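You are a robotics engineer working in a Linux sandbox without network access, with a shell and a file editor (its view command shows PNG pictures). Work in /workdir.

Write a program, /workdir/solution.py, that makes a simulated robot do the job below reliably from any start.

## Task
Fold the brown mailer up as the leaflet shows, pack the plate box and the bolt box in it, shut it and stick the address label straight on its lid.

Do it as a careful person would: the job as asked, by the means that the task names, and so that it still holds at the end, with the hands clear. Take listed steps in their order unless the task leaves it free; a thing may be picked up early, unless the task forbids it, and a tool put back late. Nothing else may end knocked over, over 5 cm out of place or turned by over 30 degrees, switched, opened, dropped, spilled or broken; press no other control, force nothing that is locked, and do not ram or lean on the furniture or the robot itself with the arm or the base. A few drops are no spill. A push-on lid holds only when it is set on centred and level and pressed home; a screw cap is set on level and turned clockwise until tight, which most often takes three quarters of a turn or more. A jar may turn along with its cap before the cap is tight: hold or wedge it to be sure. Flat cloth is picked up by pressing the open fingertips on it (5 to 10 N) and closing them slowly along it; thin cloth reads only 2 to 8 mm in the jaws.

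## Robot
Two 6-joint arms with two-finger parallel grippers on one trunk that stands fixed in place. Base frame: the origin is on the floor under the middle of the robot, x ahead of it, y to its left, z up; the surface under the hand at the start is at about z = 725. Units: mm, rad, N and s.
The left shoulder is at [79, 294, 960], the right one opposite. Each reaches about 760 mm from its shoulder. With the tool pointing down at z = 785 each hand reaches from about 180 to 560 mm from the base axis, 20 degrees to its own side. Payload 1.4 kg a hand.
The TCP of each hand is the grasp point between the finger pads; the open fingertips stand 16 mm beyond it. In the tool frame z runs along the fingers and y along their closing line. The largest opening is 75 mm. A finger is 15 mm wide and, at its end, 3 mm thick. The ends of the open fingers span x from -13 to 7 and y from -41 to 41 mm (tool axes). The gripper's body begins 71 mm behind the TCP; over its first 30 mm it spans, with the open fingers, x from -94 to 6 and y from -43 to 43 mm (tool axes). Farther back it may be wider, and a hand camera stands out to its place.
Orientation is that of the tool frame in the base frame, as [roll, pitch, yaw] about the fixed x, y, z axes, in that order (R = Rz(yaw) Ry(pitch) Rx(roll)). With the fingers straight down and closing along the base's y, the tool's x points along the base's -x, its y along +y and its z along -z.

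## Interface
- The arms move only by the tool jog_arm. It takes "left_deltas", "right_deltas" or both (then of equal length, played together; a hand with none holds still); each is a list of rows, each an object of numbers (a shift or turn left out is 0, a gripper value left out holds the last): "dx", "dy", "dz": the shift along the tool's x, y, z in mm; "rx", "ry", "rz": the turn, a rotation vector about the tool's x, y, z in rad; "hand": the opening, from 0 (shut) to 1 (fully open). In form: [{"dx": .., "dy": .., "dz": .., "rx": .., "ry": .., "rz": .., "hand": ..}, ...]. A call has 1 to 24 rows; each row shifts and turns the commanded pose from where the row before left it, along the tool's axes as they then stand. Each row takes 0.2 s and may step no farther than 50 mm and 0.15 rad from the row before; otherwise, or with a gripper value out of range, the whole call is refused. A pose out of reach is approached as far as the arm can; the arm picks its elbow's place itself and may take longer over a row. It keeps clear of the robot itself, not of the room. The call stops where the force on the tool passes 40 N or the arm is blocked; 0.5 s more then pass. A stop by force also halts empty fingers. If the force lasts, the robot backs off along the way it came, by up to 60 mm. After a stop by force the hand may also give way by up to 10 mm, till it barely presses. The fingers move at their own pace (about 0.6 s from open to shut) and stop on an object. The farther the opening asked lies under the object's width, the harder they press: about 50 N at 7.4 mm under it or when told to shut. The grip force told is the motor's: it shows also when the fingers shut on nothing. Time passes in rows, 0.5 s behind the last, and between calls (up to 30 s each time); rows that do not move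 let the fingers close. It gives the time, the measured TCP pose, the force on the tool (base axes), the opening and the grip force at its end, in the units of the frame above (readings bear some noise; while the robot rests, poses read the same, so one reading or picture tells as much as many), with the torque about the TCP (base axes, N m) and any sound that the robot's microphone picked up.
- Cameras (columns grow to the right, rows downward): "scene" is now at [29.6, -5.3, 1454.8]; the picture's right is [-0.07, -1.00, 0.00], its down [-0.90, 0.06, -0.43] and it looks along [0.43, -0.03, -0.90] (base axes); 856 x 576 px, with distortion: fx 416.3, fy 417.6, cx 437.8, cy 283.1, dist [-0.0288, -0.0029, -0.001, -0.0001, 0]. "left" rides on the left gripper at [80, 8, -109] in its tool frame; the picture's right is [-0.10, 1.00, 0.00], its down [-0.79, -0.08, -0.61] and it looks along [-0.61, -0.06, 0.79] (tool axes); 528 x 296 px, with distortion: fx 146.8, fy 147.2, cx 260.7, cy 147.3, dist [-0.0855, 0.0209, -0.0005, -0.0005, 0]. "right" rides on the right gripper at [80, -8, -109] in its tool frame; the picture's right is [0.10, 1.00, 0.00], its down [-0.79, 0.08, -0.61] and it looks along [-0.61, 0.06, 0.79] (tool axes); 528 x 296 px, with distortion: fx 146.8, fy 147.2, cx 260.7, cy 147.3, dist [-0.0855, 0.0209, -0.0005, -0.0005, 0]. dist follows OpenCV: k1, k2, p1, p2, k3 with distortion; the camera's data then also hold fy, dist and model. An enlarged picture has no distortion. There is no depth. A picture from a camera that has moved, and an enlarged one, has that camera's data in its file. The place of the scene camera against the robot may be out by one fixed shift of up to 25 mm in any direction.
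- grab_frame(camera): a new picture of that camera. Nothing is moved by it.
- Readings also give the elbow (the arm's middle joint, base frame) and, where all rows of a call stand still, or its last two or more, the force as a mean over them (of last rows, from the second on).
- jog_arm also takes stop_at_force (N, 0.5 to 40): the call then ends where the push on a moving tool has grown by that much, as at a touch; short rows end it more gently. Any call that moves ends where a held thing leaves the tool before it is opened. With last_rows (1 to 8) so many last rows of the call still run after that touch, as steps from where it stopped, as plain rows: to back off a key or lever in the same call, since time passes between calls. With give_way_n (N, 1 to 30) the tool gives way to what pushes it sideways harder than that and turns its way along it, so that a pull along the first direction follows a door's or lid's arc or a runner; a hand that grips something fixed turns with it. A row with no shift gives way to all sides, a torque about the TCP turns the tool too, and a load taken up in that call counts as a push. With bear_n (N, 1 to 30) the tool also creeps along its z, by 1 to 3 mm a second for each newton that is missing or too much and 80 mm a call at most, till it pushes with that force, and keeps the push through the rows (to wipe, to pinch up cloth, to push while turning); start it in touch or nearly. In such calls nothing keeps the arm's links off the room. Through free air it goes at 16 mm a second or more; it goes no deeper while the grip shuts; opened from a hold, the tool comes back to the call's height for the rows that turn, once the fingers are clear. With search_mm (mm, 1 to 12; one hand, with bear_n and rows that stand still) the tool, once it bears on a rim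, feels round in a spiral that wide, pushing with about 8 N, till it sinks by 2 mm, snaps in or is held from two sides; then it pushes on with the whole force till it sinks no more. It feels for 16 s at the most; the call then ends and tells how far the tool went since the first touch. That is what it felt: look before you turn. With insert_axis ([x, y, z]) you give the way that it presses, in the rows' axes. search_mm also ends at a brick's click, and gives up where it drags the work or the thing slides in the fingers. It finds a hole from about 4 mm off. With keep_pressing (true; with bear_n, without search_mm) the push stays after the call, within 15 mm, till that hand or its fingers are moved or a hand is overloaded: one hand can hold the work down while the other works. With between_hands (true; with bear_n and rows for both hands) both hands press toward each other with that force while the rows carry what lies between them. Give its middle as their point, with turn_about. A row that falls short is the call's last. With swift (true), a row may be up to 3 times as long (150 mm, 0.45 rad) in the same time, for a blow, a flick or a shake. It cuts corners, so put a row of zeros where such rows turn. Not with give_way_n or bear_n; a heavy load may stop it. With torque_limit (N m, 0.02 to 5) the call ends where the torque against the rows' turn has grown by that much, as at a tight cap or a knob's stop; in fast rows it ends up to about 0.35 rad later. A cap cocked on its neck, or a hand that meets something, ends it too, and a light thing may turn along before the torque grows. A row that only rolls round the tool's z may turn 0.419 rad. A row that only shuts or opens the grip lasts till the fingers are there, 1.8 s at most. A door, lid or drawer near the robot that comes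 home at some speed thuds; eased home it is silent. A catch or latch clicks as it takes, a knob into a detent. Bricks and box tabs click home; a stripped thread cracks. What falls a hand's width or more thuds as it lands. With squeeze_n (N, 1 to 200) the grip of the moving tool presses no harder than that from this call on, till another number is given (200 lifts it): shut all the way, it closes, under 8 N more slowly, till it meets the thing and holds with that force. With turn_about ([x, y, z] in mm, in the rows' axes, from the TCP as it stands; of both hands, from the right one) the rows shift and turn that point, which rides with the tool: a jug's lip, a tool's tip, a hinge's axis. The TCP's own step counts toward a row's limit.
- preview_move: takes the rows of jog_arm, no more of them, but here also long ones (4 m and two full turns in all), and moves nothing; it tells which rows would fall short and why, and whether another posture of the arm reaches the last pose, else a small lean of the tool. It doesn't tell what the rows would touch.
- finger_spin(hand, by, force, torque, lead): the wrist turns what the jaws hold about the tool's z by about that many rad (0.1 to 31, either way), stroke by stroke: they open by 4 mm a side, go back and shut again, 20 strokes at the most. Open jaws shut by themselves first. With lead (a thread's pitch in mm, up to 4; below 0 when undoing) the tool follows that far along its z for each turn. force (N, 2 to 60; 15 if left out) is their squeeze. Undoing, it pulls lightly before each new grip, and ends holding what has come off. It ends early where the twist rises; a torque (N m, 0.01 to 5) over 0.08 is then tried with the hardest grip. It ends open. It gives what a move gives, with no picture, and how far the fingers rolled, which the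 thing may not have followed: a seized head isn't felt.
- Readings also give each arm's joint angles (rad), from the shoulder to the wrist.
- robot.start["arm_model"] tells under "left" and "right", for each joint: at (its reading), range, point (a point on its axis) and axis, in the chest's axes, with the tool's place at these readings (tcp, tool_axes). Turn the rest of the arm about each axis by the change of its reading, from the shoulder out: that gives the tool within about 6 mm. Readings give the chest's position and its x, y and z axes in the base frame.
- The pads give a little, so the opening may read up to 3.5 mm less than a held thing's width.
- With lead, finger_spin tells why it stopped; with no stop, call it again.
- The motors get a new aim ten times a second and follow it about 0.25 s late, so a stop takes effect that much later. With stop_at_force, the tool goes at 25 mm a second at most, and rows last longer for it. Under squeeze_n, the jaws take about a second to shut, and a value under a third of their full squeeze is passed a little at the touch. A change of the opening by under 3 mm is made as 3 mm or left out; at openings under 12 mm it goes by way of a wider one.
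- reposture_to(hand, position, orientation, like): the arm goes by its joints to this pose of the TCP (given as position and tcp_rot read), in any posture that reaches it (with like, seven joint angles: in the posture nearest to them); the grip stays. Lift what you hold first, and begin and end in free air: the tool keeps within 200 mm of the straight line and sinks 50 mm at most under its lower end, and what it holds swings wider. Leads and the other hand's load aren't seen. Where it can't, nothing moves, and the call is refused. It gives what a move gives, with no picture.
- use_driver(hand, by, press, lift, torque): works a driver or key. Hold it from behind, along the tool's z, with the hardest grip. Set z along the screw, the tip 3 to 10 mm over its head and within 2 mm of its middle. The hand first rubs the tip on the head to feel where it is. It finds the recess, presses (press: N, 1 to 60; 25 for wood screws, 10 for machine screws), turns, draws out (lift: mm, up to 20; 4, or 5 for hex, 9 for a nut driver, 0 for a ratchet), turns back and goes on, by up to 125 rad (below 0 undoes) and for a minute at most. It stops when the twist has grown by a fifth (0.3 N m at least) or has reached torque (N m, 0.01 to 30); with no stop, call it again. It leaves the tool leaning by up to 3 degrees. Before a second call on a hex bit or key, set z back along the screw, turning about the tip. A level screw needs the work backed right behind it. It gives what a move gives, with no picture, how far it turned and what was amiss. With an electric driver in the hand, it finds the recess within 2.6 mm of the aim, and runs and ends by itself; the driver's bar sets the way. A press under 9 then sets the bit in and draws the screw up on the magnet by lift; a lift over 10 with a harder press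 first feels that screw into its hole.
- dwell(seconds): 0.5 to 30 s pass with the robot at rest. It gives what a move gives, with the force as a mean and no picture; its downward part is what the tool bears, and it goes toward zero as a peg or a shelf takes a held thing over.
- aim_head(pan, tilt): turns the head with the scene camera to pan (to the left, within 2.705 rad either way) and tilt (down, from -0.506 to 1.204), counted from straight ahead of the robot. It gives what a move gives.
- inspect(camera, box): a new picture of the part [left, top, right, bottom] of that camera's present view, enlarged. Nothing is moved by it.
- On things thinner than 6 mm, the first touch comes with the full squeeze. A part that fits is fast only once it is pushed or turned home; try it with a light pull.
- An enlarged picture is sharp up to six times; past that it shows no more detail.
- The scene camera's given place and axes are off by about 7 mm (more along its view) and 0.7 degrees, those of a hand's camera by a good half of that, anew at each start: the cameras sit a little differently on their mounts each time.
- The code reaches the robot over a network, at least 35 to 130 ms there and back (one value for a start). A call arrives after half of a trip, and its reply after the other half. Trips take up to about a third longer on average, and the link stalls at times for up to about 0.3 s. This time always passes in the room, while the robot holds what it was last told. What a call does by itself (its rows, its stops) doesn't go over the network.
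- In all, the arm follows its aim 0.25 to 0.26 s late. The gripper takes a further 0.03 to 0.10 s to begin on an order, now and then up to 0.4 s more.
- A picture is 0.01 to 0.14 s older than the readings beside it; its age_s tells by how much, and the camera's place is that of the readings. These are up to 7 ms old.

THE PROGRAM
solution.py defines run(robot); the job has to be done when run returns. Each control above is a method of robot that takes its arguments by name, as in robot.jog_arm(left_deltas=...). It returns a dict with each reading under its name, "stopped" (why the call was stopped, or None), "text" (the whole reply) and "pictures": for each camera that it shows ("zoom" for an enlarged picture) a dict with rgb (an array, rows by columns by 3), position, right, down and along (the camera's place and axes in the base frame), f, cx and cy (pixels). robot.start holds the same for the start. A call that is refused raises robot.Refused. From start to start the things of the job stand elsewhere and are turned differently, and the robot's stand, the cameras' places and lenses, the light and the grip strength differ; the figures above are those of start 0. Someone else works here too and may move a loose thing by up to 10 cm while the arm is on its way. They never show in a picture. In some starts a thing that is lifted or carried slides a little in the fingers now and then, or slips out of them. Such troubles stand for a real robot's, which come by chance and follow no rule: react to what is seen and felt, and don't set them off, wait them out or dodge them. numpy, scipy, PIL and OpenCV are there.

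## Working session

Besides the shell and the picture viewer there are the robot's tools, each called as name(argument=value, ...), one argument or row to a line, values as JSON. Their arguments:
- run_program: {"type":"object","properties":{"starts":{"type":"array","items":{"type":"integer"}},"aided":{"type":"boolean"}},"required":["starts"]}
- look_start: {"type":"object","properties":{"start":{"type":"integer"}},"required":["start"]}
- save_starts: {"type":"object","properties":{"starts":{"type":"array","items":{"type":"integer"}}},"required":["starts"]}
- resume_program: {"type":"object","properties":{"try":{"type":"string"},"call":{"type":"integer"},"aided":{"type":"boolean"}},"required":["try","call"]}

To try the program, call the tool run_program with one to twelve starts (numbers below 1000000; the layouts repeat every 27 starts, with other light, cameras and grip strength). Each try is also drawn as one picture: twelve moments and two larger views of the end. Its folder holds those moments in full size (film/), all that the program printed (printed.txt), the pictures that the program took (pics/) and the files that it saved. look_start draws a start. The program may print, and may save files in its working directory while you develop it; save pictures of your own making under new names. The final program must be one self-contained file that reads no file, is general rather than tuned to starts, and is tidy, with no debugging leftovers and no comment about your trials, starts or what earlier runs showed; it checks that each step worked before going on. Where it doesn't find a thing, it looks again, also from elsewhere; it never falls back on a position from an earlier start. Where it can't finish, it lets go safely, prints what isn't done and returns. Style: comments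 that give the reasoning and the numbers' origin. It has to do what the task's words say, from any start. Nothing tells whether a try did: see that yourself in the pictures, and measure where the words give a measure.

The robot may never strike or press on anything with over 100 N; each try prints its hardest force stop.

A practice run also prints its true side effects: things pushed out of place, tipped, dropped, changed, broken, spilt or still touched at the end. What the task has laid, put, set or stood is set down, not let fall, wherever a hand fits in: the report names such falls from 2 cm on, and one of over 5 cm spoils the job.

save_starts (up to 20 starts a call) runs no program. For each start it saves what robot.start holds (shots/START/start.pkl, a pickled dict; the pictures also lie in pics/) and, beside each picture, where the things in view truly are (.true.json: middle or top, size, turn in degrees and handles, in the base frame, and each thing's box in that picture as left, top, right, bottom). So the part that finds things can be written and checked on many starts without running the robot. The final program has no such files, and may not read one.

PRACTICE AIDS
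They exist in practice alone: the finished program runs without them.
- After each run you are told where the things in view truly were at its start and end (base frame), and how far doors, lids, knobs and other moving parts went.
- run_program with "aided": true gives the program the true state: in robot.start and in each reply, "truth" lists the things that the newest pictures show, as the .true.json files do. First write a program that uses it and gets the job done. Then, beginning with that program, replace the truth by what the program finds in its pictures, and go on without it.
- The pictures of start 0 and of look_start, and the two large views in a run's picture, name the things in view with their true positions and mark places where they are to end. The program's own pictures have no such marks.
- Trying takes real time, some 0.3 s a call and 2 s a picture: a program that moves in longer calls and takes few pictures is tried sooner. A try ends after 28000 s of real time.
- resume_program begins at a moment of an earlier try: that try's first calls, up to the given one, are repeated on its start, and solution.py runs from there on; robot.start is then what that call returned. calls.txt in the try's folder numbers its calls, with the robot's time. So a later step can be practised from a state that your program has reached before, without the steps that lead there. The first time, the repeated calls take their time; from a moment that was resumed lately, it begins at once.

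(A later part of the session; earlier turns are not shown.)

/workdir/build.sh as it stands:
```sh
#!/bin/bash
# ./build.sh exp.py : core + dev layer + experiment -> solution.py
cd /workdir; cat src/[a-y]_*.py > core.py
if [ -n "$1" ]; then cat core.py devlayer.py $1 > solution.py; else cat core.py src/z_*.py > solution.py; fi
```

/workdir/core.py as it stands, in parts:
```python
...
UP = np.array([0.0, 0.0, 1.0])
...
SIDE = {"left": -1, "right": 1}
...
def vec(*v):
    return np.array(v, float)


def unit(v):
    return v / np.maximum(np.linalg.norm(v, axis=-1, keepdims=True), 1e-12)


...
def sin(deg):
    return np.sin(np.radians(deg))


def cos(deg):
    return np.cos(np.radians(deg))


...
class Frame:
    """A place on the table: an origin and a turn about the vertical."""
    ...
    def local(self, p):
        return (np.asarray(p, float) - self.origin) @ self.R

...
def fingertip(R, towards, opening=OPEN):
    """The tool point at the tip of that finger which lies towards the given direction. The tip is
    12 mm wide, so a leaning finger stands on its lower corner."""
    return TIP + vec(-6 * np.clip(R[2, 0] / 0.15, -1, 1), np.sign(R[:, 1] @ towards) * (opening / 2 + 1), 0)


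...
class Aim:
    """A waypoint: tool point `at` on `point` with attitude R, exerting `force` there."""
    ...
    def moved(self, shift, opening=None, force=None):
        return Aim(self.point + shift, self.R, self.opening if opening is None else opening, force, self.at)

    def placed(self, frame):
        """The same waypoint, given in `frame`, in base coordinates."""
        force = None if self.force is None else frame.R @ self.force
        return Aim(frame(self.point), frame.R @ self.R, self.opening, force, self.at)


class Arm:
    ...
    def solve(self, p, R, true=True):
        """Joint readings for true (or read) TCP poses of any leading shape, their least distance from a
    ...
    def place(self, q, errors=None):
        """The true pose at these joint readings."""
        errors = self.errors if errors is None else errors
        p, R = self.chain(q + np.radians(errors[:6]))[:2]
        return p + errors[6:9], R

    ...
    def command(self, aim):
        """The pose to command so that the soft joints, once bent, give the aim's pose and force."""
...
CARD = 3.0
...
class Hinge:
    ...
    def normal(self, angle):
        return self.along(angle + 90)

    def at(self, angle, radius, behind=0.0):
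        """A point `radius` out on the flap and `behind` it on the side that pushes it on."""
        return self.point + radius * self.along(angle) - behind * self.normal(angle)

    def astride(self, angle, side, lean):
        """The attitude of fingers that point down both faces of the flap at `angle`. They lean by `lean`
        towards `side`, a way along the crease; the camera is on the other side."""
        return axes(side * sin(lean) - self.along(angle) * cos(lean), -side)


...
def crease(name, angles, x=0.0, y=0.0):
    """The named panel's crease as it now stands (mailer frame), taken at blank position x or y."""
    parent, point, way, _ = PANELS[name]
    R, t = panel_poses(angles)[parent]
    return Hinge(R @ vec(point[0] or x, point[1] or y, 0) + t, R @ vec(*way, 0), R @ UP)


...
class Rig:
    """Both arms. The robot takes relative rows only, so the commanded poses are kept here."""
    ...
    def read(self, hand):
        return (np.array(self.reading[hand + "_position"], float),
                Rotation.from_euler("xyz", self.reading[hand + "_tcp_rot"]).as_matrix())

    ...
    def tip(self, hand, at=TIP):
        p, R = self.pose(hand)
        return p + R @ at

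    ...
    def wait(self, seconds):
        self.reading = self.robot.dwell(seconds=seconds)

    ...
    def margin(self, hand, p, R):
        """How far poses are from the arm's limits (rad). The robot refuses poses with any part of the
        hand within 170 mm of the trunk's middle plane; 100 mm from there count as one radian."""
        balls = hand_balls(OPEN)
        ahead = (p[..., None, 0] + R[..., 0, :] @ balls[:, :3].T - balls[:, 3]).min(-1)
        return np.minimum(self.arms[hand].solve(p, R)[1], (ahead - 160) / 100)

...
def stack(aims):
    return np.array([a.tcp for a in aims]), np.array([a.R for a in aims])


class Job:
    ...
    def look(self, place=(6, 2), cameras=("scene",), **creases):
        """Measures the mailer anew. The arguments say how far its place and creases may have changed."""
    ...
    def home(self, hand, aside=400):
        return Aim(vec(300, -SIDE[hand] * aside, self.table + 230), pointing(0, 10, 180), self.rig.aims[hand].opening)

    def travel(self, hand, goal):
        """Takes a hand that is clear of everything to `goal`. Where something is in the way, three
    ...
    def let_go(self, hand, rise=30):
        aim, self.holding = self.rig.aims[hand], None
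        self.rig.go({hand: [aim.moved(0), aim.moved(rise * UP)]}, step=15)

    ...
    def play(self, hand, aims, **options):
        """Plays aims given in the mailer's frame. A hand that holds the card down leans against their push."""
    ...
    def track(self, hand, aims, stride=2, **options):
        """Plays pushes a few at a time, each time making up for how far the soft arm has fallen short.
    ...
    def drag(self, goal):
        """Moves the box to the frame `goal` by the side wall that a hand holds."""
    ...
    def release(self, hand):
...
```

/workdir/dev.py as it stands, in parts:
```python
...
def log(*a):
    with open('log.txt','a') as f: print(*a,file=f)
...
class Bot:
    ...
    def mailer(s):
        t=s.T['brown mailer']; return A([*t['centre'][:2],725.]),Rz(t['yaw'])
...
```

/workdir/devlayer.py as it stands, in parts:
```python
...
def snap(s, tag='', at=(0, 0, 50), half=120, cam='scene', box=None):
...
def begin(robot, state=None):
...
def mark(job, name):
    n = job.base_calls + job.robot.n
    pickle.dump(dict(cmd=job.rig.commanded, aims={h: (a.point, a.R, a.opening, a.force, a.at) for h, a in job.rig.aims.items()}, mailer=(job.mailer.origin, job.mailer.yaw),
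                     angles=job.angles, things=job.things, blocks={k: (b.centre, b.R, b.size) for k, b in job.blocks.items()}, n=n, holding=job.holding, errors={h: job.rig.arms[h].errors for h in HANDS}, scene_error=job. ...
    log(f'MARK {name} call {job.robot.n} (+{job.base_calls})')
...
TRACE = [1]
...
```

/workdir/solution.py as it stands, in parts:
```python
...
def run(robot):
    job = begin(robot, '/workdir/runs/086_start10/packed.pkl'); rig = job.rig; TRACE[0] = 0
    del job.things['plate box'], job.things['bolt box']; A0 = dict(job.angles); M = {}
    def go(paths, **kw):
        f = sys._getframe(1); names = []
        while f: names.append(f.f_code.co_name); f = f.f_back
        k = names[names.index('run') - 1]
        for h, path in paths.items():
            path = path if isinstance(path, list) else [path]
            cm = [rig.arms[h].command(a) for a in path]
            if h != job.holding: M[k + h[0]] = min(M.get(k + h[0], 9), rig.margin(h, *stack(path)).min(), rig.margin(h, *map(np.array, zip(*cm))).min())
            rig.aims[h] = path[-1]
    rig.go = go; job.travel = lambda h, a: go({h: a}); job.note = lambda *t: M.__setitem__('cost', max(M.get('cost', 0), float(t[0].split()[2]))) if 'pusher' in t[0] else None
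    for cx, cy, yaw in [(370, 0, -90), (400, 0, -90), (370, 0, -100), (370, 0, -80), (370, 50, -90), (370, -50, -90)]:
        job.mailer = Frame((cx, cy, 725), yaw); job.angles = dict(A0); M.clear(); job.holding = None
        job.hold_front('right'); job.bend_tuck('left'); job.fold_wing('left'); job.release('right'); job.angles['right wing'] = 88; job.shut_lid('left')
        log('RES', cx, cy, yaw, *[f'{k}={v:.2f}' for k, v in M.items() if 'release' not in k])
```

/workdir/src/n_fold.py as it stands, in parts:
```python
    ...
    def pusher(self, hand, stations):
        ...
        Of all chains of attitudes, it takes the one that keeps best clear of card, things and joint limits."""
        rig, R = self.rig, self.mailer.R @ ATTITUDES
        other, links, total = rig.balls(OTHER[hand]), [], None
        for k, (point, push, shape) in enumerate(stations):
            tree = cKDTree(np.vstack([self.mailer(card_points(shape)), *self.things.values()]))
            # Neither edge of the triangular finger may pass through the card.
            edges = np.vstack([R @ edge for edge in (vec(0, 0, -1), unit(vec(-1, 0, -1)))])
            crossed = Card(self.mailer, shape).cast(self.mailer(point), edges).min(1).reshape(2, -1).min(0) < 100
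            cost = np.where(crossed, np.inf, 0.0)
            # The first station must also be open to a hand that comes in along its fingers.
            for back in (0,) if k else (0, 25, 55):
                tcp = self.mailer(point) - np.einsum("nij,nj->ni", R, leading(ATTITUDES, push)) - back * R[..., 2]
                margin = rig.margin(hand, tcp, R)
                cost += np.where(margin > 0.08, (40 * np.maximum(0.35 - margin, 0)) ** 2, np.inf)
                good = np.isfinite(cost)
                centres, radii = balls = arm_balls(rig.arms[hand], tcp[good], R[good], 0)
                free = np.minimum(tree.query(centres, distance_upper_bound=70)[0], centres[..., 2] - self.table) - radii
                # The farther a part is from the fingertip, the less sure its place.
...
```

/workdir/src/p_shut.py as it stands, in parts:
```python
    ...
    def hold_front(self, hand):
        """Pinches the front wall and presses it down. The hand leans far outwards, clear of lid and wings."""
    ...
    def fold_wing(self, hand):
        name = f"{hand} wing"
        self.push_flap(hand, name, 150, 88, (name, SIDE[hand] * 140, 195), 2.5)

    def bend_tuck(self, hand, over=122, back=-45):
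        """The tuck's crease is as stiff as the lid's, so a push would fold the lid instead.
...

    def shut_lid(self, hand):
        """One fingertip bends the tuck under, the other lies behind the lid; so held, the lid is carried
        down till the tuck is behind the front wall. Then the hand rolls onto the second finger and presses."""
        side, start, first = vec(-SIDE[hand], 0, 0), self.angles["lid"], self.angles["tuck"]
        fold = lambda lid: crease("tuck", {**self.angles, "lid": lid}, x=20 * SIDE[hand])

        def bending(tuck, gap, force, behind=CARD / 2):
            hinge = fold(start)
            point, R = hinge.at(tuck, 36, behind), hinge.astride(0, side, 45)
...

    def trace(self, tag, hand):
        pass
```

View /workdir/start0/pics/000_scene.png

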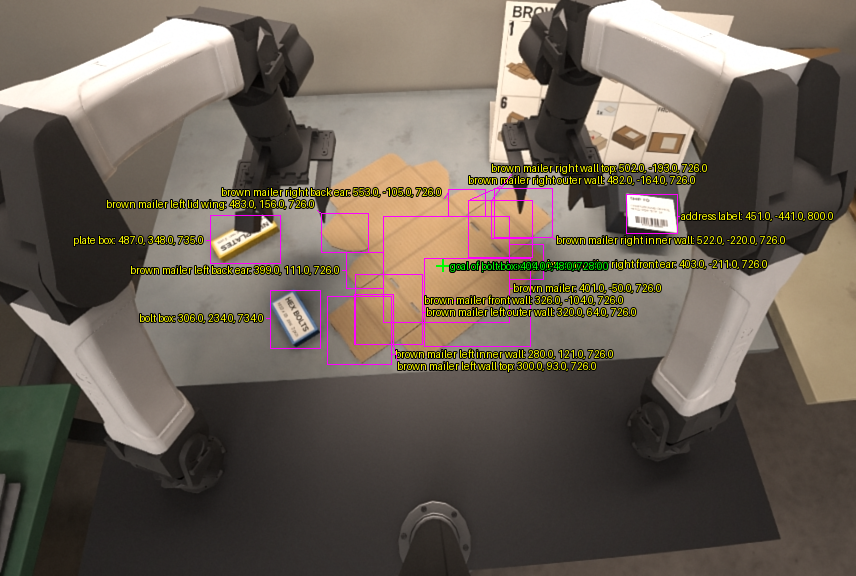

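```bash
cd /workdir && cat > t9.py <<'EOF'
import pickle, numpy as np
exec(open('core.py').read())
np.set_printoptions(precision=2, suppress=True, linewidth=220)
class R: start = pickle.load(open('shots/10/start.pkl','rb'))
rig = Rig(R)
A = {'back': 89, 'front': 89}
def carrying(hand, lid, roll, lean, x=20):
    hinge = crease('tuck', {**A, 'lid': lid}, x=x * SIDE[hand]); side = vec(-SIDE[hand], 0, 0)
    Rr = hinge.astride(-roll, side, lean)
    return Aim(hinge.at(0, -26, 1.5), Rr, 30, None, fingertip(Rr, -hinge.normal(-roll), 30))
for cx, cy, yaw in [(380, 0, -90), (420, 0, -90), (380,-50,-90), (380, 0, -110)]:
    m = Frame((cx, cy, 725), yaw); print(cx, cy, yaw)
    for lean in (20, 35, 45):
      for roll in (0, 20, 35):
        aims = [carrying('left', lid, roll, lean).placed(m) for lid in (0, 15, 30, 45, 60, 72)]
        p, Rr = stack(aims)
        print(' lean', lean, 'roll', roll, rig.margin('left', p, Rr), rig.arms['left'].solve(p, Rr)[1])
EOF
./build.sh exp.py; python3 t9.py
```

```text
380 0 -90
 lean 20 roll 0 [ 0.47  0.91  0.94  0.38 -0.05 -0.27] [0.47 0.91 1.01 0.72 0.54 0.22]
 lean 20 roll 20 [-0.57  0.41  0.86  0.89  0.34 -0.  ] [-0.57  0.41  0.86  1.    0.73  0.58]
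 lean 20 roll 35 [-1.79 -0.12  0.51  0.94  0.73  0.32] [-1.79 -0.12  0.51  0.94  0.93  0.72]
 lean 35 roll 0 [ 0.74  1.14  0.8   0.45  0.04 -0.18] [ 0.74  1.14  0.8   0.52  0.36 -0.14]
 lean 35 roll 20 [0.14 0.69 1.12 0.79 0.4  0.08] [0.14 0.69 1.12 0.79 0.52 0.38]
 lean 35 roll 35 [-0.91  0.28  0.78  1.03  0.71  0.38] [-0.91  0.28  0.78  1.03  0.71  0.51]
 lean 45 roll 0 [ 0.84  1.    0.69  0.43  0.15 -0.33] [ 0.84  1.    0.69  0.43  0.18 -0.33]
 lean 45 roll 20 [0.38 0.81 0.97 0.67 0.42 0.18] [0.38 0.81 0.97 0.67 0.42 0.3 ]
 lean 45 roll 35 [-0.27  0.49  0.82  0.9   0.59  0.41] [-0.27  0.49  0.82  0.9   0.59  0.41]
420 0 -90
 lean 20 roll 0 [0.31 0.84 1.14 0.78 0.35 0.13] [0.31 0.84 1.14 0.82 0.62 0.23]
 lean 20 roll 20 [-1.41  0.25  0.79  1.13  0.74  0.4 ] [-1.41  0.25  0.79  1.13  0.82  0.66]
 lean 20 roll 35 [-2.74 -0.88  0.38  0.88  1.05  0.72] [-2.74 -0.88  0.38  0.88  1.05  0.82]
 lean 35 roll 0 [ 0.61  1.08  0.94  0.64  0.44 -0.06] [ 0.61  1.08  0.94  0.64  0.44 -0.06]
 lean 35 roll 20 [-0.57  0.56  1.05  0.92  0.63  0.48] [-0.57  0.56  1.05  0.92  0.63  0.48]
 lean 35 roll 35 [-1.86 -0.04  0.67  1.12  0.84  0.63] [-1.86 -0.04  0.67  1.12  0.84  0.63]
 lean 45 roll 0 [ 0.8   0.96  0.84  0.56  0.27 -0.21] [ 0.8   0.96  0.84  0.56  0.27 -0.21]
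 lean 45 roll 20 [0.02 0.75 0.94 0.82 0.54 0.41] [0.02 0.75 0.94 0.82 0.54 0.41]
 lean 45 roll 35 [-1.21  0.31  0.81  0.95  0.73  0.54] [-1.21  0.31  0.81  0.95  0.73  0.54]
380 -50 -90
 lean 20 roll 0 [ 0.38  0.85  0.94  0.38 -0.05 -0.27] [0.38 0.85 1.2  0.92 0.75 0.42]
 lean 20 roll 20 [-1.14  0.33  0.81  0.89  0.34 -0.  ] [-1.14  0.33  0.81  1.19  0.93  0.79]
 lean 20 roll 35 [-2.37 -0.64  0.44  0.89  0.73  0.32] [-2.37 -0.64  0.44  0.89  1.12  0.92]
 lean 35 roll 0 [ 0.73  1.16  0.95  0.45  0.04 -0.18] [0.73 1.16 0.95 0.69 0.53 0.06]
 lean 35 roll 20 [-0.13  0.69  1.12  0.93  0.4   0.08] [-0.13  0.69  1.12  0.94  0.69  0.56]
 lean 35 roll 35 [-1.32  0.26  0.79  1.18  0.78  0.38] [-1.32  0.26  0.79  1.18  0.87  0.68]
 lean 45 roll 0 [ 0.89  1.06  0.82  0.54  0.15 -0.13] [ 0.89  1.06  0.82  0.58  0.31 -0.13]
 lean 45 roll 20 [0.43 0.85 1.03 0.81 0.49 0.18] [0.43 0.85 1.03 0.81 0.57 0.45]
 lean 45 roll 35 [-0.55  0.55  0.86  1.02  0.73  0.46] [-0.55  0.55  0.86  1.02  0.73  0.56]
380 0 -110
 lean 20 roll 0 [ 0.25  0.82  0.85  0.58  0.18 -0.14] [ 0.25  0.82  0.85  0.6   0.36 -0.14]
 lean 20 roll 20 [-1.43  0.18  0.75  0.87  0.54  0.22] [-1.43  0.18  0.75  0.87  0.6   0.4 ]
 lean 20 roll 35 [-2.83 -0.85  0.31  0.84  0.85  0.53] [-2.83 -0.85  0.31  0.84  0.87  0.6 ]
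 lean 35 roll 0 [ 0.38  0.75  0.75  0.53  0.29 -0.29] [ 0.38  0.75  0.75  0.53  0.29 -0.29]
 lean 35 roll 20 [-0.99  0.31  0.76  0.77  0.52  0.32] [-0.99  0.31  0.76  0.77  0.52  0.32]
 lean 35 roll 35 [-2.35 -0.42  0.42  0.77  0.78  0.51] [-2.35 -0.42  0.42  0.77  0.78  0.51]
 lean 45 roll 0 [ 0.44  0.69  0.69  0.52  0.3  -0.31] [ 0.44  0.69  0.69  0.52  0.3  -0.31]
 lean 45 roll 20 [-0.69  0.37  0.7   0.71  0.51  0.33] [-0.69  0.37  0.7   0.71  0.51  0.33]
 lean 45 roll 35 [-1.98 -0.24  0.48  0.71  0.72  0.5 ] [-1.98 -0.24  0.48  0.71  0.72  0.5 ]
```

```bash
cd /workdir && python3 - <<'EOF'
import re
s = open('src/p_shut.py').read()
a = s.index('    def shut_lid'); b = s.index('    def trace')
s = s[:a] + '''    def shut_lid(self, hand, bent=130, roll=25):
        """One fingertip bends the tuck under, the other comes behind the lid; so held, the lid is carried
        down till the tuck is behind the front wall. Then the hand rolls onto the second finger and presses."""
        side, start, first = vec(-SIDE[hand], 0, 0), self.angles["lid"], self.angles["tuck"]
        fold = lambda lid: crease("tuck", {**self.angles, "lid": lid}, x=20 * SIDE[hand])

        def bending(lid, tuck, gap, force, behind=CARD / 2):
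            hinge = fold(lid)
            point, R = hinge.at(tuck, 36, behind), hinge.astride(-roll, side, 45)
            opening = ((point - hinge.point) @ hinge.raised + CARD / 2 + gap) / cos(roll) - 2
            return Aim(point, R, opening, force * unit(hinge.at(0, -118) - point), fingertip(R, hinge.raised, opening))

        def carrying(lid, roll=roll, opening=31):
            hinge = fold(lid)
            R = hinge.astride(-roll, side, 45)
            # A force straight down shuts the lid without shoving the box along the table.
            force = 3.5 * hinge.raised - min(3.5 * cos(lid) / sin(max(lid, 1)), 8) * hinge.flat
            return Aim(hinge.at(0, -35, CARD / 2), R, opening, force, fingertip(R, -hinge.normal(-roll), opening))
        arc = [bending(np.interp(a, (first, bent), (start, 14)), a, np.interp(a, (105, bent), (20, 0)), np.interp(a, (first, first + 25), (1, 7)))
               for a in np.linspace(first, bent, 9)]
        self.travel(hand, bending(start, first, 20, 0, 30).placed(self.mailer))
        self.play(hand, arc, step=10)
        self.trace("bent", hand)
        if self.holding:
            self.release(self.holding)
        self.play(hand, [carrying(16)] * 2)
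        self.trace("held", hand)
        self.track(hand, [carrying(lid) for lid in np.linspace(20, 72, 12)], 3, step=12)
        self.play(hand, [carrying(72, r, np.interp(r, (roll, 60), (31, 54))) for r in (34, 45, 58, 72)], swing=0.08)
        self.trace("rolled", hand)
        self.track(hand, [carrying(lid, lid, 54) for lid in (76, 81, 86, 90)], step=8)
        last = carrying(90, 90, 54)
        for force in (8, 14):
            self.play(hand, [last.moved(0, force=-force * UP)] * 2)
            self.trace(f"pressed {self.mailer.local(self.rig.tip(hand, last.at))}", hand)
        self.rig.wait(5)
        self.angles.update({"lid": 90, "tuck": 90})
        self.let_go(hand, 50)
        self.trace("shut", hand)

''' + s[b:]
open('src/p_shut.py','w').write(s)
EOF
cat > exp.py <<'EOF'
@guarded
def run(robot):
    job = begin(robot, '/workdir/runs/086_start10/packed.pkl'); rig = job.rig; TRACE[0] = 1; DEC[0] = 0; ONLY[0] = 'lid|tuck|back wall|front wall'
    del job.things['plate box'], job.things['bolt box']
    job.hold_front('right')
    job.trace('held', 'right')
    job.drag(Frame((378, -10, 725), -90))
    job.look(place=(10, 5))
    mark(job, 'square')
    job.bend_tuck('left')
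    mark(job, 'bent')
    job.fold_wing('left')
    job.travel('left', job.home('left'))
    job.release('right')
    job.look(left_wing=15, tuck=15, lid=8)
    job.hold_front('left')
    job.fold_wing('right')
    job.travel('right', job.home('right'))
    job.look(right_wing=15, tuck=15, lid=8)
    mark(job, 'winged')
    job.shut_lid('right')
    home(job); job.snap('end')
    mark(job, 'shut')
EOF
./build.sh exp.py; python3 dry.py 10 'WARN|holder|attempt [0-9][0-9][0-9]|NEAR|pusher|grip '
```

```text
dry ok 55 calls 181 s; cpu 3.6
   pusher cost 1 14/65/-49 14/65/-49 14/65/-49 14/65/-49 14/65/-49 14/65/-49 14/65/-49 14/65/-49 14/65/-49 14/65/-49 14/65/-49 14/65/-49 14/65/-49
   pusher cost 4 166/65/-118 166/65/-118 152/65/-131 152/65/-131 152/65/-131 152/65/-131 152/65/-131 152/65/-131 152/65/-131 152/65/-131 152/65/-131 152/65/-131 152/65/-1
WARN travel:1065 right margin -0.41 cmd -0.50 gap 122
WARN shut_lid:1587 right margin -0.08 cmd -0.16 gap 106
NEAR bend_tuck left tuck -11 1556
NEAR bend_tuck left lid -9 1556
NEAR bend_tuck left left wing -8 1556
NEAR track left left wing -8 1186
NEAR push_flap left left wing -8 1305
NEAR track right right wing -1 1186
NEAR push_flap right right wing -1 1305
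NEAR shut_lid right lid -5 1587
NEAR shut_lid right tuck -7 1587
NEAR track right tuck -8 1186
```

```bash
cd /workdir && python3 - <<'EOF'
s = open('src/p_shut.py').read()
s = s.replace('''            hinge = fold(lid)
            point, R = hinge.at(tuck, 36, behind), hinge.astride(-roll, side, 45)
            opening = ((point - hinge.point) @ hinge.raised + CARD / 2 + gap) / cos(roll) - 2
''','''            hinge, aslant = fold(lid), np.interp(tuck, (first, bent - 15), (5, roll))
            point, R = hinge.at(tuck, 36, behind), hinge.astride(-aslant, side, 45)
            opening = ((point - hinge.point) @ hinge.raised + CARD / 2 + gap) / cos(aslant) - 2
''')
open('src/p_shut.py','w').write(s)
EOF
./build.sh exp.py; python3 dry.py 10 'WARN|holder|attempt [0-9][0-9][0-9]'
```

```text
dry ok 55 calls 181 s; cpu 3.7
```

resume_program(
  try="086_start10",
  call=488,
  aided=true,
)

```text
start 10: the program ran to its end; ended at 1102 s after 93 calls; force stops 0; side effects: none; picture: runs/087_start10/film.png
truly, at the start (base frame, mm): brown mailer middle [394.0, 21.0, 726.0], turned -90.0 degrees; plate box middle [336.0, 366.0, 735.0], turned -179.0 degrees; brown mailer inside top [398.0, 21.0, 728.0], turned -90.0 degrees; bolt box middle [536.0, 351.0, 734.0], turned 176.0 degrees; address label middle [570.0, -256.0, 800.0], turned -124.0 degrees; brown mailer left inner wall middle [394.0, 230.0, 726.0], turned to 0.0 degrees (shut 90.0, open 0.0); brown mailer left wall top middle [394.0, 196.0, 726.0], turned to 0.0 degrees (shut 90.0, open 0.0); brown mailer left outer wall middle [394.0, 161.0, 726.0], turned to 0.0 degrees (shut 90.0, open 0.0); brown mailer right front ear middle [302.0, -111.0, 726.0], turned to -0.0 degrees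 (shut 90.0, open 0.0); brown mailer front wall middle [301.0, 21.0, 726.0], turned to 0.0 degrees (shut 90.0, open 0.0); brown mailer left front ear middle [302.0, 153.0, 726.0], turned to -0.0 degrees (shut 90.0, open 0.0); brown mailer left back ear middle [486.0, 153.0, 726.0], turned to 0.0 degrees (shut 90.0, open 0.0); brown mailer right outer wall middle [394.0, -119.0, 726.0], turned to 0.0 degrees (shut 90.0, open 0.0); brown mailer right wall top middle [393.0, -154.0, 726.0], turned to 0.0 degrees (shut 90.0, open 0.0); brown mailer right inner wall middle [393.0, -188.0, 726.0], turned to 0.0 degrees (shut 90.0, open 0.0); brown mailer right back ear middle [485.0, -112.0, 726.0], turned to 0.0 degrees (shut 90.0, open 0.0)
truly, at the end (base frame, mm): brown mailer middle [360.0, -21.0, 726.0], turned -80.0 degrees; plate box middle [391.0, 14.0, 738.0], turned 100.0 degrees; brown mailer inside top [364.0, -20.0, 728.0], turned -80.0 degrees; bolt box middle [354.0, -52.0, 737.0], turned 100.0 degrees; address label middle [570.0, -256.0, 800.0], turned -124.0 degrees; brown mailer left lid wing middle [358.0, 101.0, 832.0], turned to -2.4 degrees (shut 90.0, open 0.0); brown mailer right lid wing middle [379.0, -117.0, 815.0], turned to 87.9 degrees (shut 90.0, open 0.0); brown mailer right wall top middle [379.0, -124.0, 790.0], turned to 88.2 degrees (shut 90.0, open 0.0); brown mailer right front ear middle [345.0, -130.0, 756.0], turned to 89.5 degrees (shut 90.0, open 0.0); brown mailer right outer wall middle [379.0, -128.0, 758.0], turned to 89.6 degrees (shut 90.0, open 0.0); brown mailer right inner wall middle [378.0, -121.0, 759.0], turned to 91.2 degrees (shut 90.0, open 0.0); brown mailer left wall top middle [342.0, 83.0, 789.0], turned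 to 91.0 degrees (shut 90.0, open 0.0); brown mailer right back ear middle [412.0, -118.0, 757.0], turned to 89.5 degrees (shut 90.0, open 0.0); brown mailer left outer wall middle [341.0, 86.0, 758.0], turned to 89.6 degrees (shut 90.0, open 0.0); brown mailer left back ear middle [376.0, 89.0, 757.0], turned to 89.5 degrees (shut 90.0, open 0.0); brown mailer left inner wall middle [343.0, 79.0, 758.0], turned to 88.3 degrees (shut 90.0, open 0.0)
truly, parts that move: brown mailer left inner wall turns from 90 (shut) to 0 (open) degrees: 0 at the start, -0.6 to 130.7 on the way, 88.3 at the end; brown mailer left wall top turns from 90 (shut) to 0 (open) degrees: 0 at the start, 0 to 92.1 on the way, 91 at the end; brown mailer left outer wall turns from 90 (shut) to 0 (open) degrees: 0 at the start, -0.6 to 90.4 on the way, 89.6 at the end; brown mailer right front ear turns from 90 (shut) to 0 (open) degrees: -0 at the start, -75.8 to 153 on the way, 89.5 at the end; brown mailer front wall turns from 90 (shut) to 0 (open) degrees: 0 at the start, 0 to 160.3 on the way, 90.5 at the end; brown mailer left front ear turns from 90 (shut) to 0 (open) degrees: -0 at the start, -75.8 to 149.8 on the way, 89.5 at the end; brown mailer left back ear turns from 90 (shut) to 0 (open) degrees: 0 at the start, -12.4 to 157 on the way, 89.5 at the end; brown mailer right outer wall turns from 90 (shut) to 0 (open) degrees: 0 at the start, -0.1 to 90.4 on the way, 89.6 at the end
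```

```bash
cd /workdir && ./L 70
```

```text
/workdir/runs/087_start10/
SNAP 0 938s held w2 F[-1 1 16.]: Rwing=3 back=90 front=90 | [384.0, 0.0 -71
 look share 0.82 moved [-5 -1.] 2.9 front=90~0.6 back=89~0.8 left front ear=87~1.5 left back ear=92~1.5 left wing=8~1.1 left outer=90~0.4 left top=82~1.1 left inner=97
 true Lfe=90 Linner=92 Rbe=90 Rfe=90 Rinner=92 Router=90 Rtop=87 Rwing=3 back=90 front=90 | err [-5 6.] 0.9 at [382.0, -11.0, 726.0]
MARK square call 9 (+488)
SNAP 2 964s over w2 F[ 3 -1 3.]: Lwing=7 back=85 front=90 lid=-36 tuck=118 | [382.0, -11.0 -88
SNAP 3 970s forward w2 F[2 1 1.]: Lwing=7 back=91 front=90 lid=6 tuck=68 | [382.0, -11.0 -88
SNAP 4 973s bent w50 F[ 0 -0 -1.]: Lwing=7 back=91 front=90 tuck=68 | [382.0, -11.0 -88
MARK bent call 20 (+488)
 pusher cost 4 14/65/-62 14/65/-62 14/65/-62 14/65/-62 14/65/-62 14/65/-62 14/65/-62 14/65/-62 14/65/-62 14/65/-62 14/65/-62 14/65/-62 28/65/-49
SNAP 5 989s miss [-2 6 7.] bias -4 w0 F[-2 3 -1.]: Lwing=29 front=90 | [382.0, -11.0 -88
SNAP 6 991s miss [ 4 -5 3.] bias -0 w0 F[-3 4 -1.]: Lwing=33 front=90 | [382.0, -11.0 -88
SNAP 7 992s miss [ 3 -14 0.] bias -2 w0 F[-5 3 -0.]: Lwing=21 front=90 lid=21 | [383.0, -11.0 -88
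SNAP 8 994s miss [ 12 -20 -1.] bias -10 w0 F[-6 3 -1.]: Lwing=33 front=90 lid=22 tuck=68 | [383.0, -12.0 -88
SNAP 9 1004s done w0 F[ 0 -2 -0.]: Lwing=11 Rwing=4 back=91 front=90 lid=5 | [380.0, -11.0 -87
 look share 0.79 moved [ 1 -3.] -0.1 front=91~0.4 back=91~0.8 lid=5~1.2 tuck=63~0.8 left front ear=87~1.5 left back ear=92~1.5 left wing=88~1.3 left outer=90~0.5 left 
 true Lfe=90 Linner=92 Louter=90 Ltop=87 Lwing=11 Rbe=90 Rfe=90 Rinner=92 Router=90 Rtop=87 Rwing=4 | err [-5 6.] 0.8 at [379.0, -11.0, 726.0]
 pusher cost 1 166/65/-131 166/65/-131 166/65/-131 166/65/-131 166/65/-131 166/65/-131 166/65/-131 166/65/-131 166/65/-131 166/65/-131 166/65/-131 166/65/-131 166/65/-1
SNAP 11 1034s miss [-1 8 10.] bias -4 w0 F[2 2 0.]: Rwing=35 front=90 | [377.0, -11.0 -88
SNAP 12 1035s miss [-7 0 6.] bias -0 w0 F[3 1 0.]: Rwing=58 front=90 | [377.0, -11.0 -88
SNAP 13 1037s miss [-1 3 6.] bias 1 w0 F[ 2 2 -1.]: Rwing=108 front=90 | [377.0, -11.0 -88
SNAP 14 1038s miss [-3 -1 5.] bias 3 w0 F[ 1 -2 1.]: Rwing=138 front=90 lid=-2 tuck=66 | [377.0, -11.0 -88
SNAP 15 1048s done w0 F[-1 -1 -1.]: Lwing=11 Rwing=81 back=89 front=90 | [377.0, -11.0 -88
 look share 0.86 moved [ 1 -2.] 0.1 front=91~0.5 back=90~1.0 tuck=64~0.9 left front ear=87~1.5 left back ear=92~1.5 left wing=88~1.5 left outer=90~1.5 left top=82~1.5 
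 true Lbe=90 Lfe=90 Linner=92 Louter=90 Ltop=87 Lwing=11 Rfe=90 Rinner=92 back=89 front=90 | err [-5 4.] 0.9 at [377.0, -11.0, 726.0]
MARK winged call 59 (+488)
SNAP 17 1059s bent w31 F[-1 2 3.]: Rwing=81 back=89 front=90 lid=7 tuck=150 | [377.0, -11.0 -88
SNAP 18 1071s held w31 F[-1 3 5.]: Lwing=11 Rwing=81 back=91 front=90 lid=18 tuck=151 | [373.0, -13.0 -88
SNAP 19 1073s miss [-10 0 19.] bias -13 w31 F[-1 3 4.]: Lwing=11 Rwing=82 back=91 front=90 lid=25 tuck=151 | [367.0, -14.0 -90
1074s stopped in row 1 (right hand): the held thing left the tool
SNAP 20 1076s miss [-14 9 4.] bias -16 w31 F[0 3 3.]: Lwing=11 Rwing=81 back=91 front=90 lid=24 tuck=151 | [343.0, -18.0 -95
SNAP 21 1077s miss [-11 1 -12.] bias -7 w31 F[ 0 -1 7.]: Rwing=85 back=91 front=90 lid=29 tuck=152 | [342.0, -17.0 -95
SNAP 22 1079s miss [ -1 0 -15.] bias 3 w32 F[ 2 -3 9.]: Rwing=88 back=91 front=90 lid=51 tuck=150 | [352.0, -11.0 -90
SNAP 23 1082s rolled w53 F[ 1 -1 12.]: Rwing=81 back=89 front=90 lid=23 tuck=124 | [357.0, -8.0 -88
SNAP 24 1083s miss [ 3 -42 -42.] bias 20 w53 F[ 3 -3 19.]: Rwing=82 back=89 front=90 lid=28 tuck=124 | [358.0, -8.0, 730.0] yaw -87 tilt 3
SNAP 25 1085s miss [ 4 -65 -37.] bias 20 w53 F[ 7 -3 21.]: Rwing=88 back=85 front=90 lid=67 tuck=125 | [366.0, -7.0, 758.0] yaw -87 tilt 31
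SNAP 26 1086s pressed [ 17 39 102.] w54 F[ 2 3 12.]: Rwing=88 back=86 front=90 lid=67 tuck=125 | [365.0, -7.0, 757.0] yaw -87 tilt 30
SNAP 27 1088s pressed [19 6 82.] w55 F[ 3 -1 17.]: Rwing=89 back=86 front=90 lid=78 tuck=130 | [359.0, -8.0, 738.0] yaw -87 tilt 11
1096s stopped in row 9 (right hand): the held thing left the tool
SNAP 28 1097s shut w54 F[-0 -0 -2.]: Rwing=88 back=90 front=90 lid=49 tuck=104 | [350.0, -10.0 -87
SNAP 29 1102s end: Lwing=-2 Rwing=88 | [360.0, -21.0 -80
MARK shut call 93 (+488)
```

View /workdir/runs/087_start10/strip0.jpg

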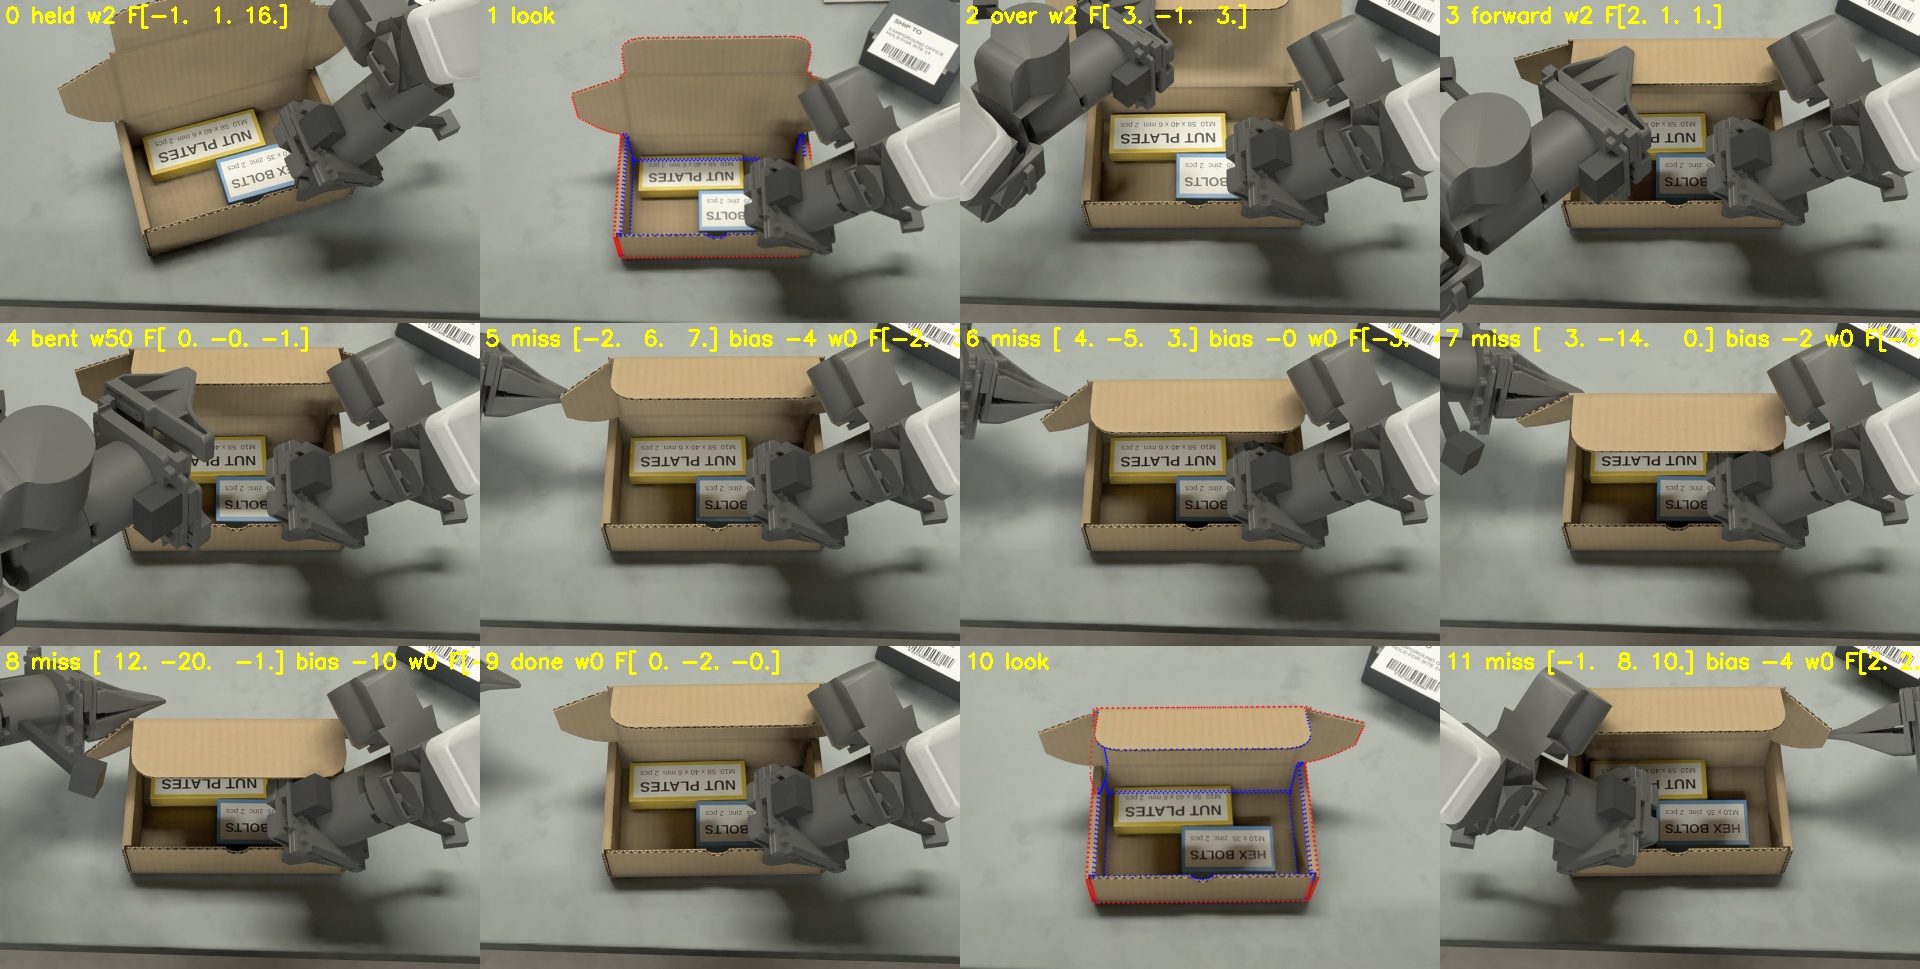

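```bash
cd /workdir && cat > t9.py <<'EOF'
import pickle, numpy as np
exec(open('core.py').read())
np.set_printoptions(precision=2, suppress=True, linewidth=220)
class R: start = pickle.load(open('shots/10/start.pkl','rb'))
rig = Rig(R)
A = {'back': 89, 'front': 89}
def grip(hand, wing, a, lean, r=34):
    hinge = crease(f'{wing} wing', A, y=203)
    return Aim(hinge.at(a, r), hinge.astride(a, -UP, lean), 0)
for cx, cy, yaw in [(380, 0, -90), (350, 0, -90), (380, 10, -70)]:
    m = Frame((cx, cy, 725), yaw); print(cx, cy, yaw)
    for hand, wing in (('left','left'), ('right', 'right'), ('right','left')):
      for lean in (35, 45, 55, 65):
        aims = [grip(hand, wing, a, lean).placed(m) for a in (0, 25, 50, 75, 100, 125, 145)]
        p, Rr = stack(aims)
        print(hand, wing, lean, rig.margin(hand, p, Rr), np.degrees(rig.arms[hand].solve(p, Rr)[0][[0,3,-1], 3:]).round().astype(int).tolist())
EOF
python3 t9.py
```

```text
380 0 -90
left left 35 [ 0.51 -0.25 -0.84 -0.83 -0.22  0.53  0.09] [[39, 35, 89], [-43, 110, -165], [83, 140, -58]]
left left 45 [ 0.46 -0.2  -0.81 -0.79 -0.18  0.47  0.22] [[42, 45, 92], [-19, 106, -163], [76, 132, -65]]
left left 55 [ 0.4  -0.18 -0.79 -0.77 -0.17  0.42  0.29] [[45, 55, 95], [1, 102, -162], [71, 123, -71]]
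left left 65 [ 0.34 -0.2  -0.79 -0.77 -0.18  0.36  0.34] [[49, 65, 98], [19, 98, -162], [68, 114, -76]]
right right 35 [ 0.51 -0.25 -0.84 -0.83 -0.23  0.53  0.1 ] [[39, 35, 89], [-43, 109, -165], [83, 140, -58]]
right right 45 [ 0.46 -0.2  -0.81 -0.79 -0.18  0.47  0.22] [[42, 45, 92], [-19, 106, -163], [76, 132, -65]]
right right 55 [ 0.4  -0.18 -0.79 -0.77 -0.17  0.42  0.3 ] [[45, 55, 95], [1, 102, -162], [71, 123, -71]]
right right 65 [ 0.34 -0.2  -0.79 -0.77 -0.18  0.36  0.35] [[49, 65, 98], [19, 98, -162], [68, 114, -76]]
right left 35 [-7.   -4.77 -1.91  0.28 -0.41 -0.9  -0.93] [[128, 116, -20], [44, 144, -102], [-34, 78, 171]]
right left 45 [-6.35 -4.26 -1.66  0.27 -0.34 -0.87 -0.91] [[121, 113, -25], [51, 134, -102], [-13, 80, 170]]
right left 55 [-5.61 -3.74 -1.47  0.26 -0.31 -0.85 -0.89] [[114, 109, -29], [58, 124, -103], [7, 82, 169]]
right left 65 [-4.81 -3.23 -1.33  0.23 -0.3  -0.84 -0.88] [[107, 104, -32], [65, 114, -105], [26, 85, 169]]
350 0 -90
left left 35 [ 0.52 -0.26 -0.87 -0.77 -0.11  0.44  0.1 ] [[35, 35, 88], [-43, 113, -162], [82, 139, -54]]
left left 45 [ 0.45 -0.21 -0.84 -0.73 -0.08  0.56  0.23] [[38, 45, 92], [-18, 109, -160], [75, 131, -61]]
left left 55 [ 0.39 -0.2  -0.83 -0.71 -0.08  0.49  0.31] [[41, 55, 96], [2, 104, -159], [70, 123, -67]]
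left left 65 [ 0.33 -0.22 -0.83 -0.71 -0.11  0.42  0.38] [[46, 65, 99], [19, 100, -159], [67, 114, -73]]
right right 35 [ 0.52 -0.26 -0.87 -0.77 -0.12  0.44  0.1 ] [[36, 35, 88], [-43, 113, -162], [82, 139, -54]]
right right 45 [ 0.45 -0.21 -0.84 -0.73 -0.08  0.56  0.23] [[38, 45, 92], [-18, 109, -160], [75, 131, -61]]
right right 55 [ 0.39 -0.2  -0.83 -0.71 -0.08  0.49  0.32] [[42, 55, 96], [2, 104, -159], [70, 123, -68]]
right right 65 [ 0.33 -0.22 -0.83 -0.71 -0.11  0.42  0.38] [[46, 65, 99], [19, 100, -159], [66, 114, -73]]
right left 35 [-6.49 -4.41 -1.72  0.13 -0.34 -0.86 -0.97] [[129, 114, -19], [48, 144, -96], [-37, 81, 173]]
right left 45 [-5.85 -3.9  -1.43  0.27 -0.27 -0.82 -0.95] [[122, 111, -23], [52, 134, -98], [-16, 83, 172]]
right left 55 [-5.12 -3.37 -1.21  0.32 -0.24 -0.8  -0.94] [[115, 108, -27], [58, 124, -99], [5, 84, 172]]
right left 65 [-4.32 -2.84 -1.03  0.29 -0.24 -0.79 -0.93] [[108, 103, -30], [63, 114, -102], [23, 86, 171]]
380 10 -70
left left 35 [ 0.02 -0.68 -0.93 -0.3   0.27  0.22 -0.39] [[0, 38, 117], [-20, 134, -135], [110, 130, -37]]
left left 45 [ 0.04 -0.63 -0.91 -0.26  0.4   0.33 -0.15] [[12, 48, 116], [-1, 126, -133], [97, 125, -45]]
left left 55 [ 0.02 -0.62 -0.9  -0.25  0.35  0.41  0.02] [[23, 58, 117], [13, 117, -133], [87, 118, -51]]
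left left 65 [-0.02 -0.62 -0.9  -0.27  0.29  0.45  0.17] [[32, 68, 119], [26, 108, -134], [79, 111, -56]]
right right 35 [ 0.07  0.2  -0.49 -1.   -0.7  -0.09  0.52] [[84, 38, 65], [-43, 83, 175], [48, 145, -88]]
right right 45 [ 0.18  0.2  -0.43 -0.98 -0.65 -0.04  0.47] [[78, 46, 72], [-20, 84, 174], [50, 135, -91]]
right right 55 [ 0.24  0.18 -0.4  -0.97 -0.62 -0.04  0.42] [[74, 56, 77], [1, 86, 174], [53, 125, -94]]
right right 65 [ 0.27  0.15 -0.4  -0.97 -0.61 -0.05  0.37] [[73, 65, 81], [19, 87, 174], [57, 115, -97]]
right left 35 [-5.58 -2.95  0.09 -0.17 -0.73 -1.01 -0.66] [[124, 125, -29], [8, 138, -127], [-24, 60, 156]]
right left 45 [-5.01 -2.58  0.1  -0.11 -0.68 -1.   -0.6 ] [[117, 120, -35], [22, 129, -124], [-4, 65, 152]]
right left 55 [-4.39 -2.25  0.04 -0.09 -0.64 -0.99 -0.56] [[110, 114, -40], [35, 120, -123], [14, 71, 150]]
right left 65 [-3.75 -1.96 -0.07 -0.09 -0.63 -0.98 -0.55] [[105, 108, -45], [47, 111, -123], [31, 77, 149]]
```

```bash
cd /workdir && python3 - <<'EOF'
s = open('src/n_fold.py').read()
s = s.replace('''            cost = np.where(crossed, np.inf, 0.0)
''','''            # A finger that lies along the flap slides past it when it is a little out of place.
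            attack = (edges @ self.mailer.R @ -unit(push)).reshape(2, -1).min(0)
            cost = np.where(crossed, np.inf, (10 * np.maximum(0.35 - attack, 0)) ** 2)
''')
open('src/n_fold.py','w').write(s)
EOF
cat > exp.py <<'EOF'
@guarded
def run(robot):
    job = begin(robot, '/workdir/runs/087_start10/bent.pkl'); rig = job.rig; TRACE[0] = 1; DEC[0] = 0; ONLY[0] = 'lid|tuck|back wall|front wall'
    job.fold_wing('left')
    job.travel('left', job.home('left'))
    job.release('right')
    job.look(left_wing=15, tuck=15, lid=8)
    job.hold_front('left')
    job.fold_wing('right')
    job.travel('right', job.home('right'))
    job.look(right_wing=15, tuck=15, lid=8)
    mark(job, 'winged')
EOF
./build.sh exp.py; python3 dry.py 10 'WARN|holder|attempt [0-9][0-9][0-9]|NEAR|pusher|grip '; grep -h 'pusher cost' runs/071_start10/log.txt runs/08[34]_start10/log.txt | cut -c1-200
```

```text
dry ok 24 calls 86 s; cpu 2.8
   pusher cost 16 0/65/-76 0/65/-76 0/65/-76 0/65/-76 0/65/-76 0/65/-76 0/65/-76 0/65/-76 0/65/-76 0/65/-76 14/65/-62 28/65/-49 28/65/-49
WARN travel:1065 left margin 0.08 cmd 0.15 gap 137
   pusher cost 28 180/52/180 180/65/180 180/65/180 180/65/180 180/65/180 180/65/180 180/65/180 180/65/180 180/65/180 180/65/180 180/65/180 180/65/180 180/65/180
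NEAR track left left wing -9 1186
NEAR push_flap left left wing -9 1307
NEAR let_go right front 6 1120
NEAR track right right wing -11 1186
NEAR push_flap right right wing -11 1307
   pusher cost 25 0/39/-82 0/52/-84 0/52/-84 0/52/-84 0/52/-84 16/52/-67 33/52/-51 49/52/-35 49/52/-35 49/52/-35 49/52/-35 49/52/-35 49/52/-35 49/52/-35
   pusher cost 156 51/13/171 55/26/173 55/26/173 55/26/173 55/26/173 40/39/173 40/39/-165 40/39/-140 40/39/-115 40/39/-93 40/39/-74 40/39/-58 40/39/-42 20/39/-46 20/39/-46 0/39/-47 0/39/-47
   pusher cost 58 -160/39/-46 -164/52/-54 -164/52/-54 -164/52/-54 180/52/-70 164/52/-87 147/52/-103 131/52/-120 115/52/-119 98/52/-112 98/52/-112 98/52/-112 98/52/-112 98/52/-112
   pusher cost 141 0/0/0 51/13/11 51/13/11 103/13/23 138/26/21 160/39/27 180/52/31 180/52/31 180/52/31 164/52/14 164/52/-16 164/52/-47 164/52/-47 164/52/-47 180/39/-47 -166/26/-49 -166/26/-49
   pusher cost 0 100/39/18 100/39/18 100/39/18 100/39/18 100/39/18 100/39/18
```

```bash
cd /workdir && cat > exp.py <<'EOF'
@guarded
def run(robot):
    job = begin(robot, '/workdir/runs/087_start10/square.pkl'); rig = job.rig; TRACE[0] = 0
    A0 = dict(job.angles); M = {}
    def go(paths, **kw):
        f = sys._getframe(1); names = []
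        while f: names.append(f.f_code.co_name); f = f.f_back
        k = names[names.index('run') - 1]
        for h, path in paths.items():
            path = path if isinstance(path, list) else [path]
            cm = [rig.arms[h].command(a) for a in path]
            if h != job.holding: M[k + h[0]] = min(M.get(k + h[0], 9), rig.margin(h, *stack(path)).min(), rig.margin(h, *map(np.array, zip(*cm))).min())
            rig.aims[h] = path[-1]
    rig.go = go; job.travel = lambda h, a: go({h: a}); job.note = lambda *t: log('RES', *t[:4]) if 'pusher' in t[0] else None
    for cx, cy, yaw in [(370, 0, -105), (370, 40, -105), (370, 0, -115), (370, 40, -115), (390, 60, -120), (350, 60, -100)]:
        job.mailer = Frame((cx, cy, 725), yaw); job.angles = dict(A0); M.clear(); job.holding = None
        job.hold_front('right'); job.bend_tuck('left'); job.fold_wing('left'); job.release('right'); job.angles['right wing'] = 88; job.shut_lid('left')
        log('RES', cx, cy, yaw, *[f'{k}={v:.2f}' for k, v in M.items() if 'release' not in k])
EOF
./build.sh exp.py; python3 dry.py 10 'RES'
```

```text
dry ok 0 calls 120 s; cpu 4.8
RES pusher cost 35 14/65/14 0/52/0 0/52/0
RES 370 0 -105 hold_frontr=0.37 bend_tuckl=0.14 fold_wingl=0.31 shut_lidl=0.10
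RES pusher cost 43 16/52/-14 0/52/0 0/52/0
RES 370 40 -105 hold_frontr=0.38 bend_tuckl=0.10 fold_wingl=0.29 shut_lidl=0.09
RES pusher cost 54 20/39/-5 16/52/-14 16/52/-14
RES 370 0 -115 hold_frontr=0.11 bend_tuckl=-0.37 fold_wingl=0.37 shut_lidl=-0.59
RES pusher cost 61 20/39/-5 16/52/-14 16/52/-14
RES 370 40 -115 hold_frontr=0.13 bend_tuckl=-0.32 fold_wingl=0.29 shut_lidl=-0.33
RES pusher cost 189 33/52/2 16/52/16 20/39/-5
RES 390 60 -120 hold_frontr=0.20 bend_tuckl=-0.83 fold_wingl=0.14 shut_lidl=-0.91
RES pusher cost 28 0/26/0 0/39/0 0/52/0
RES 350 60 -100 hold_frontr=0.26 bend_tuckl=0.04 fold_wingl=0.33 shut_lidl=0.08
```

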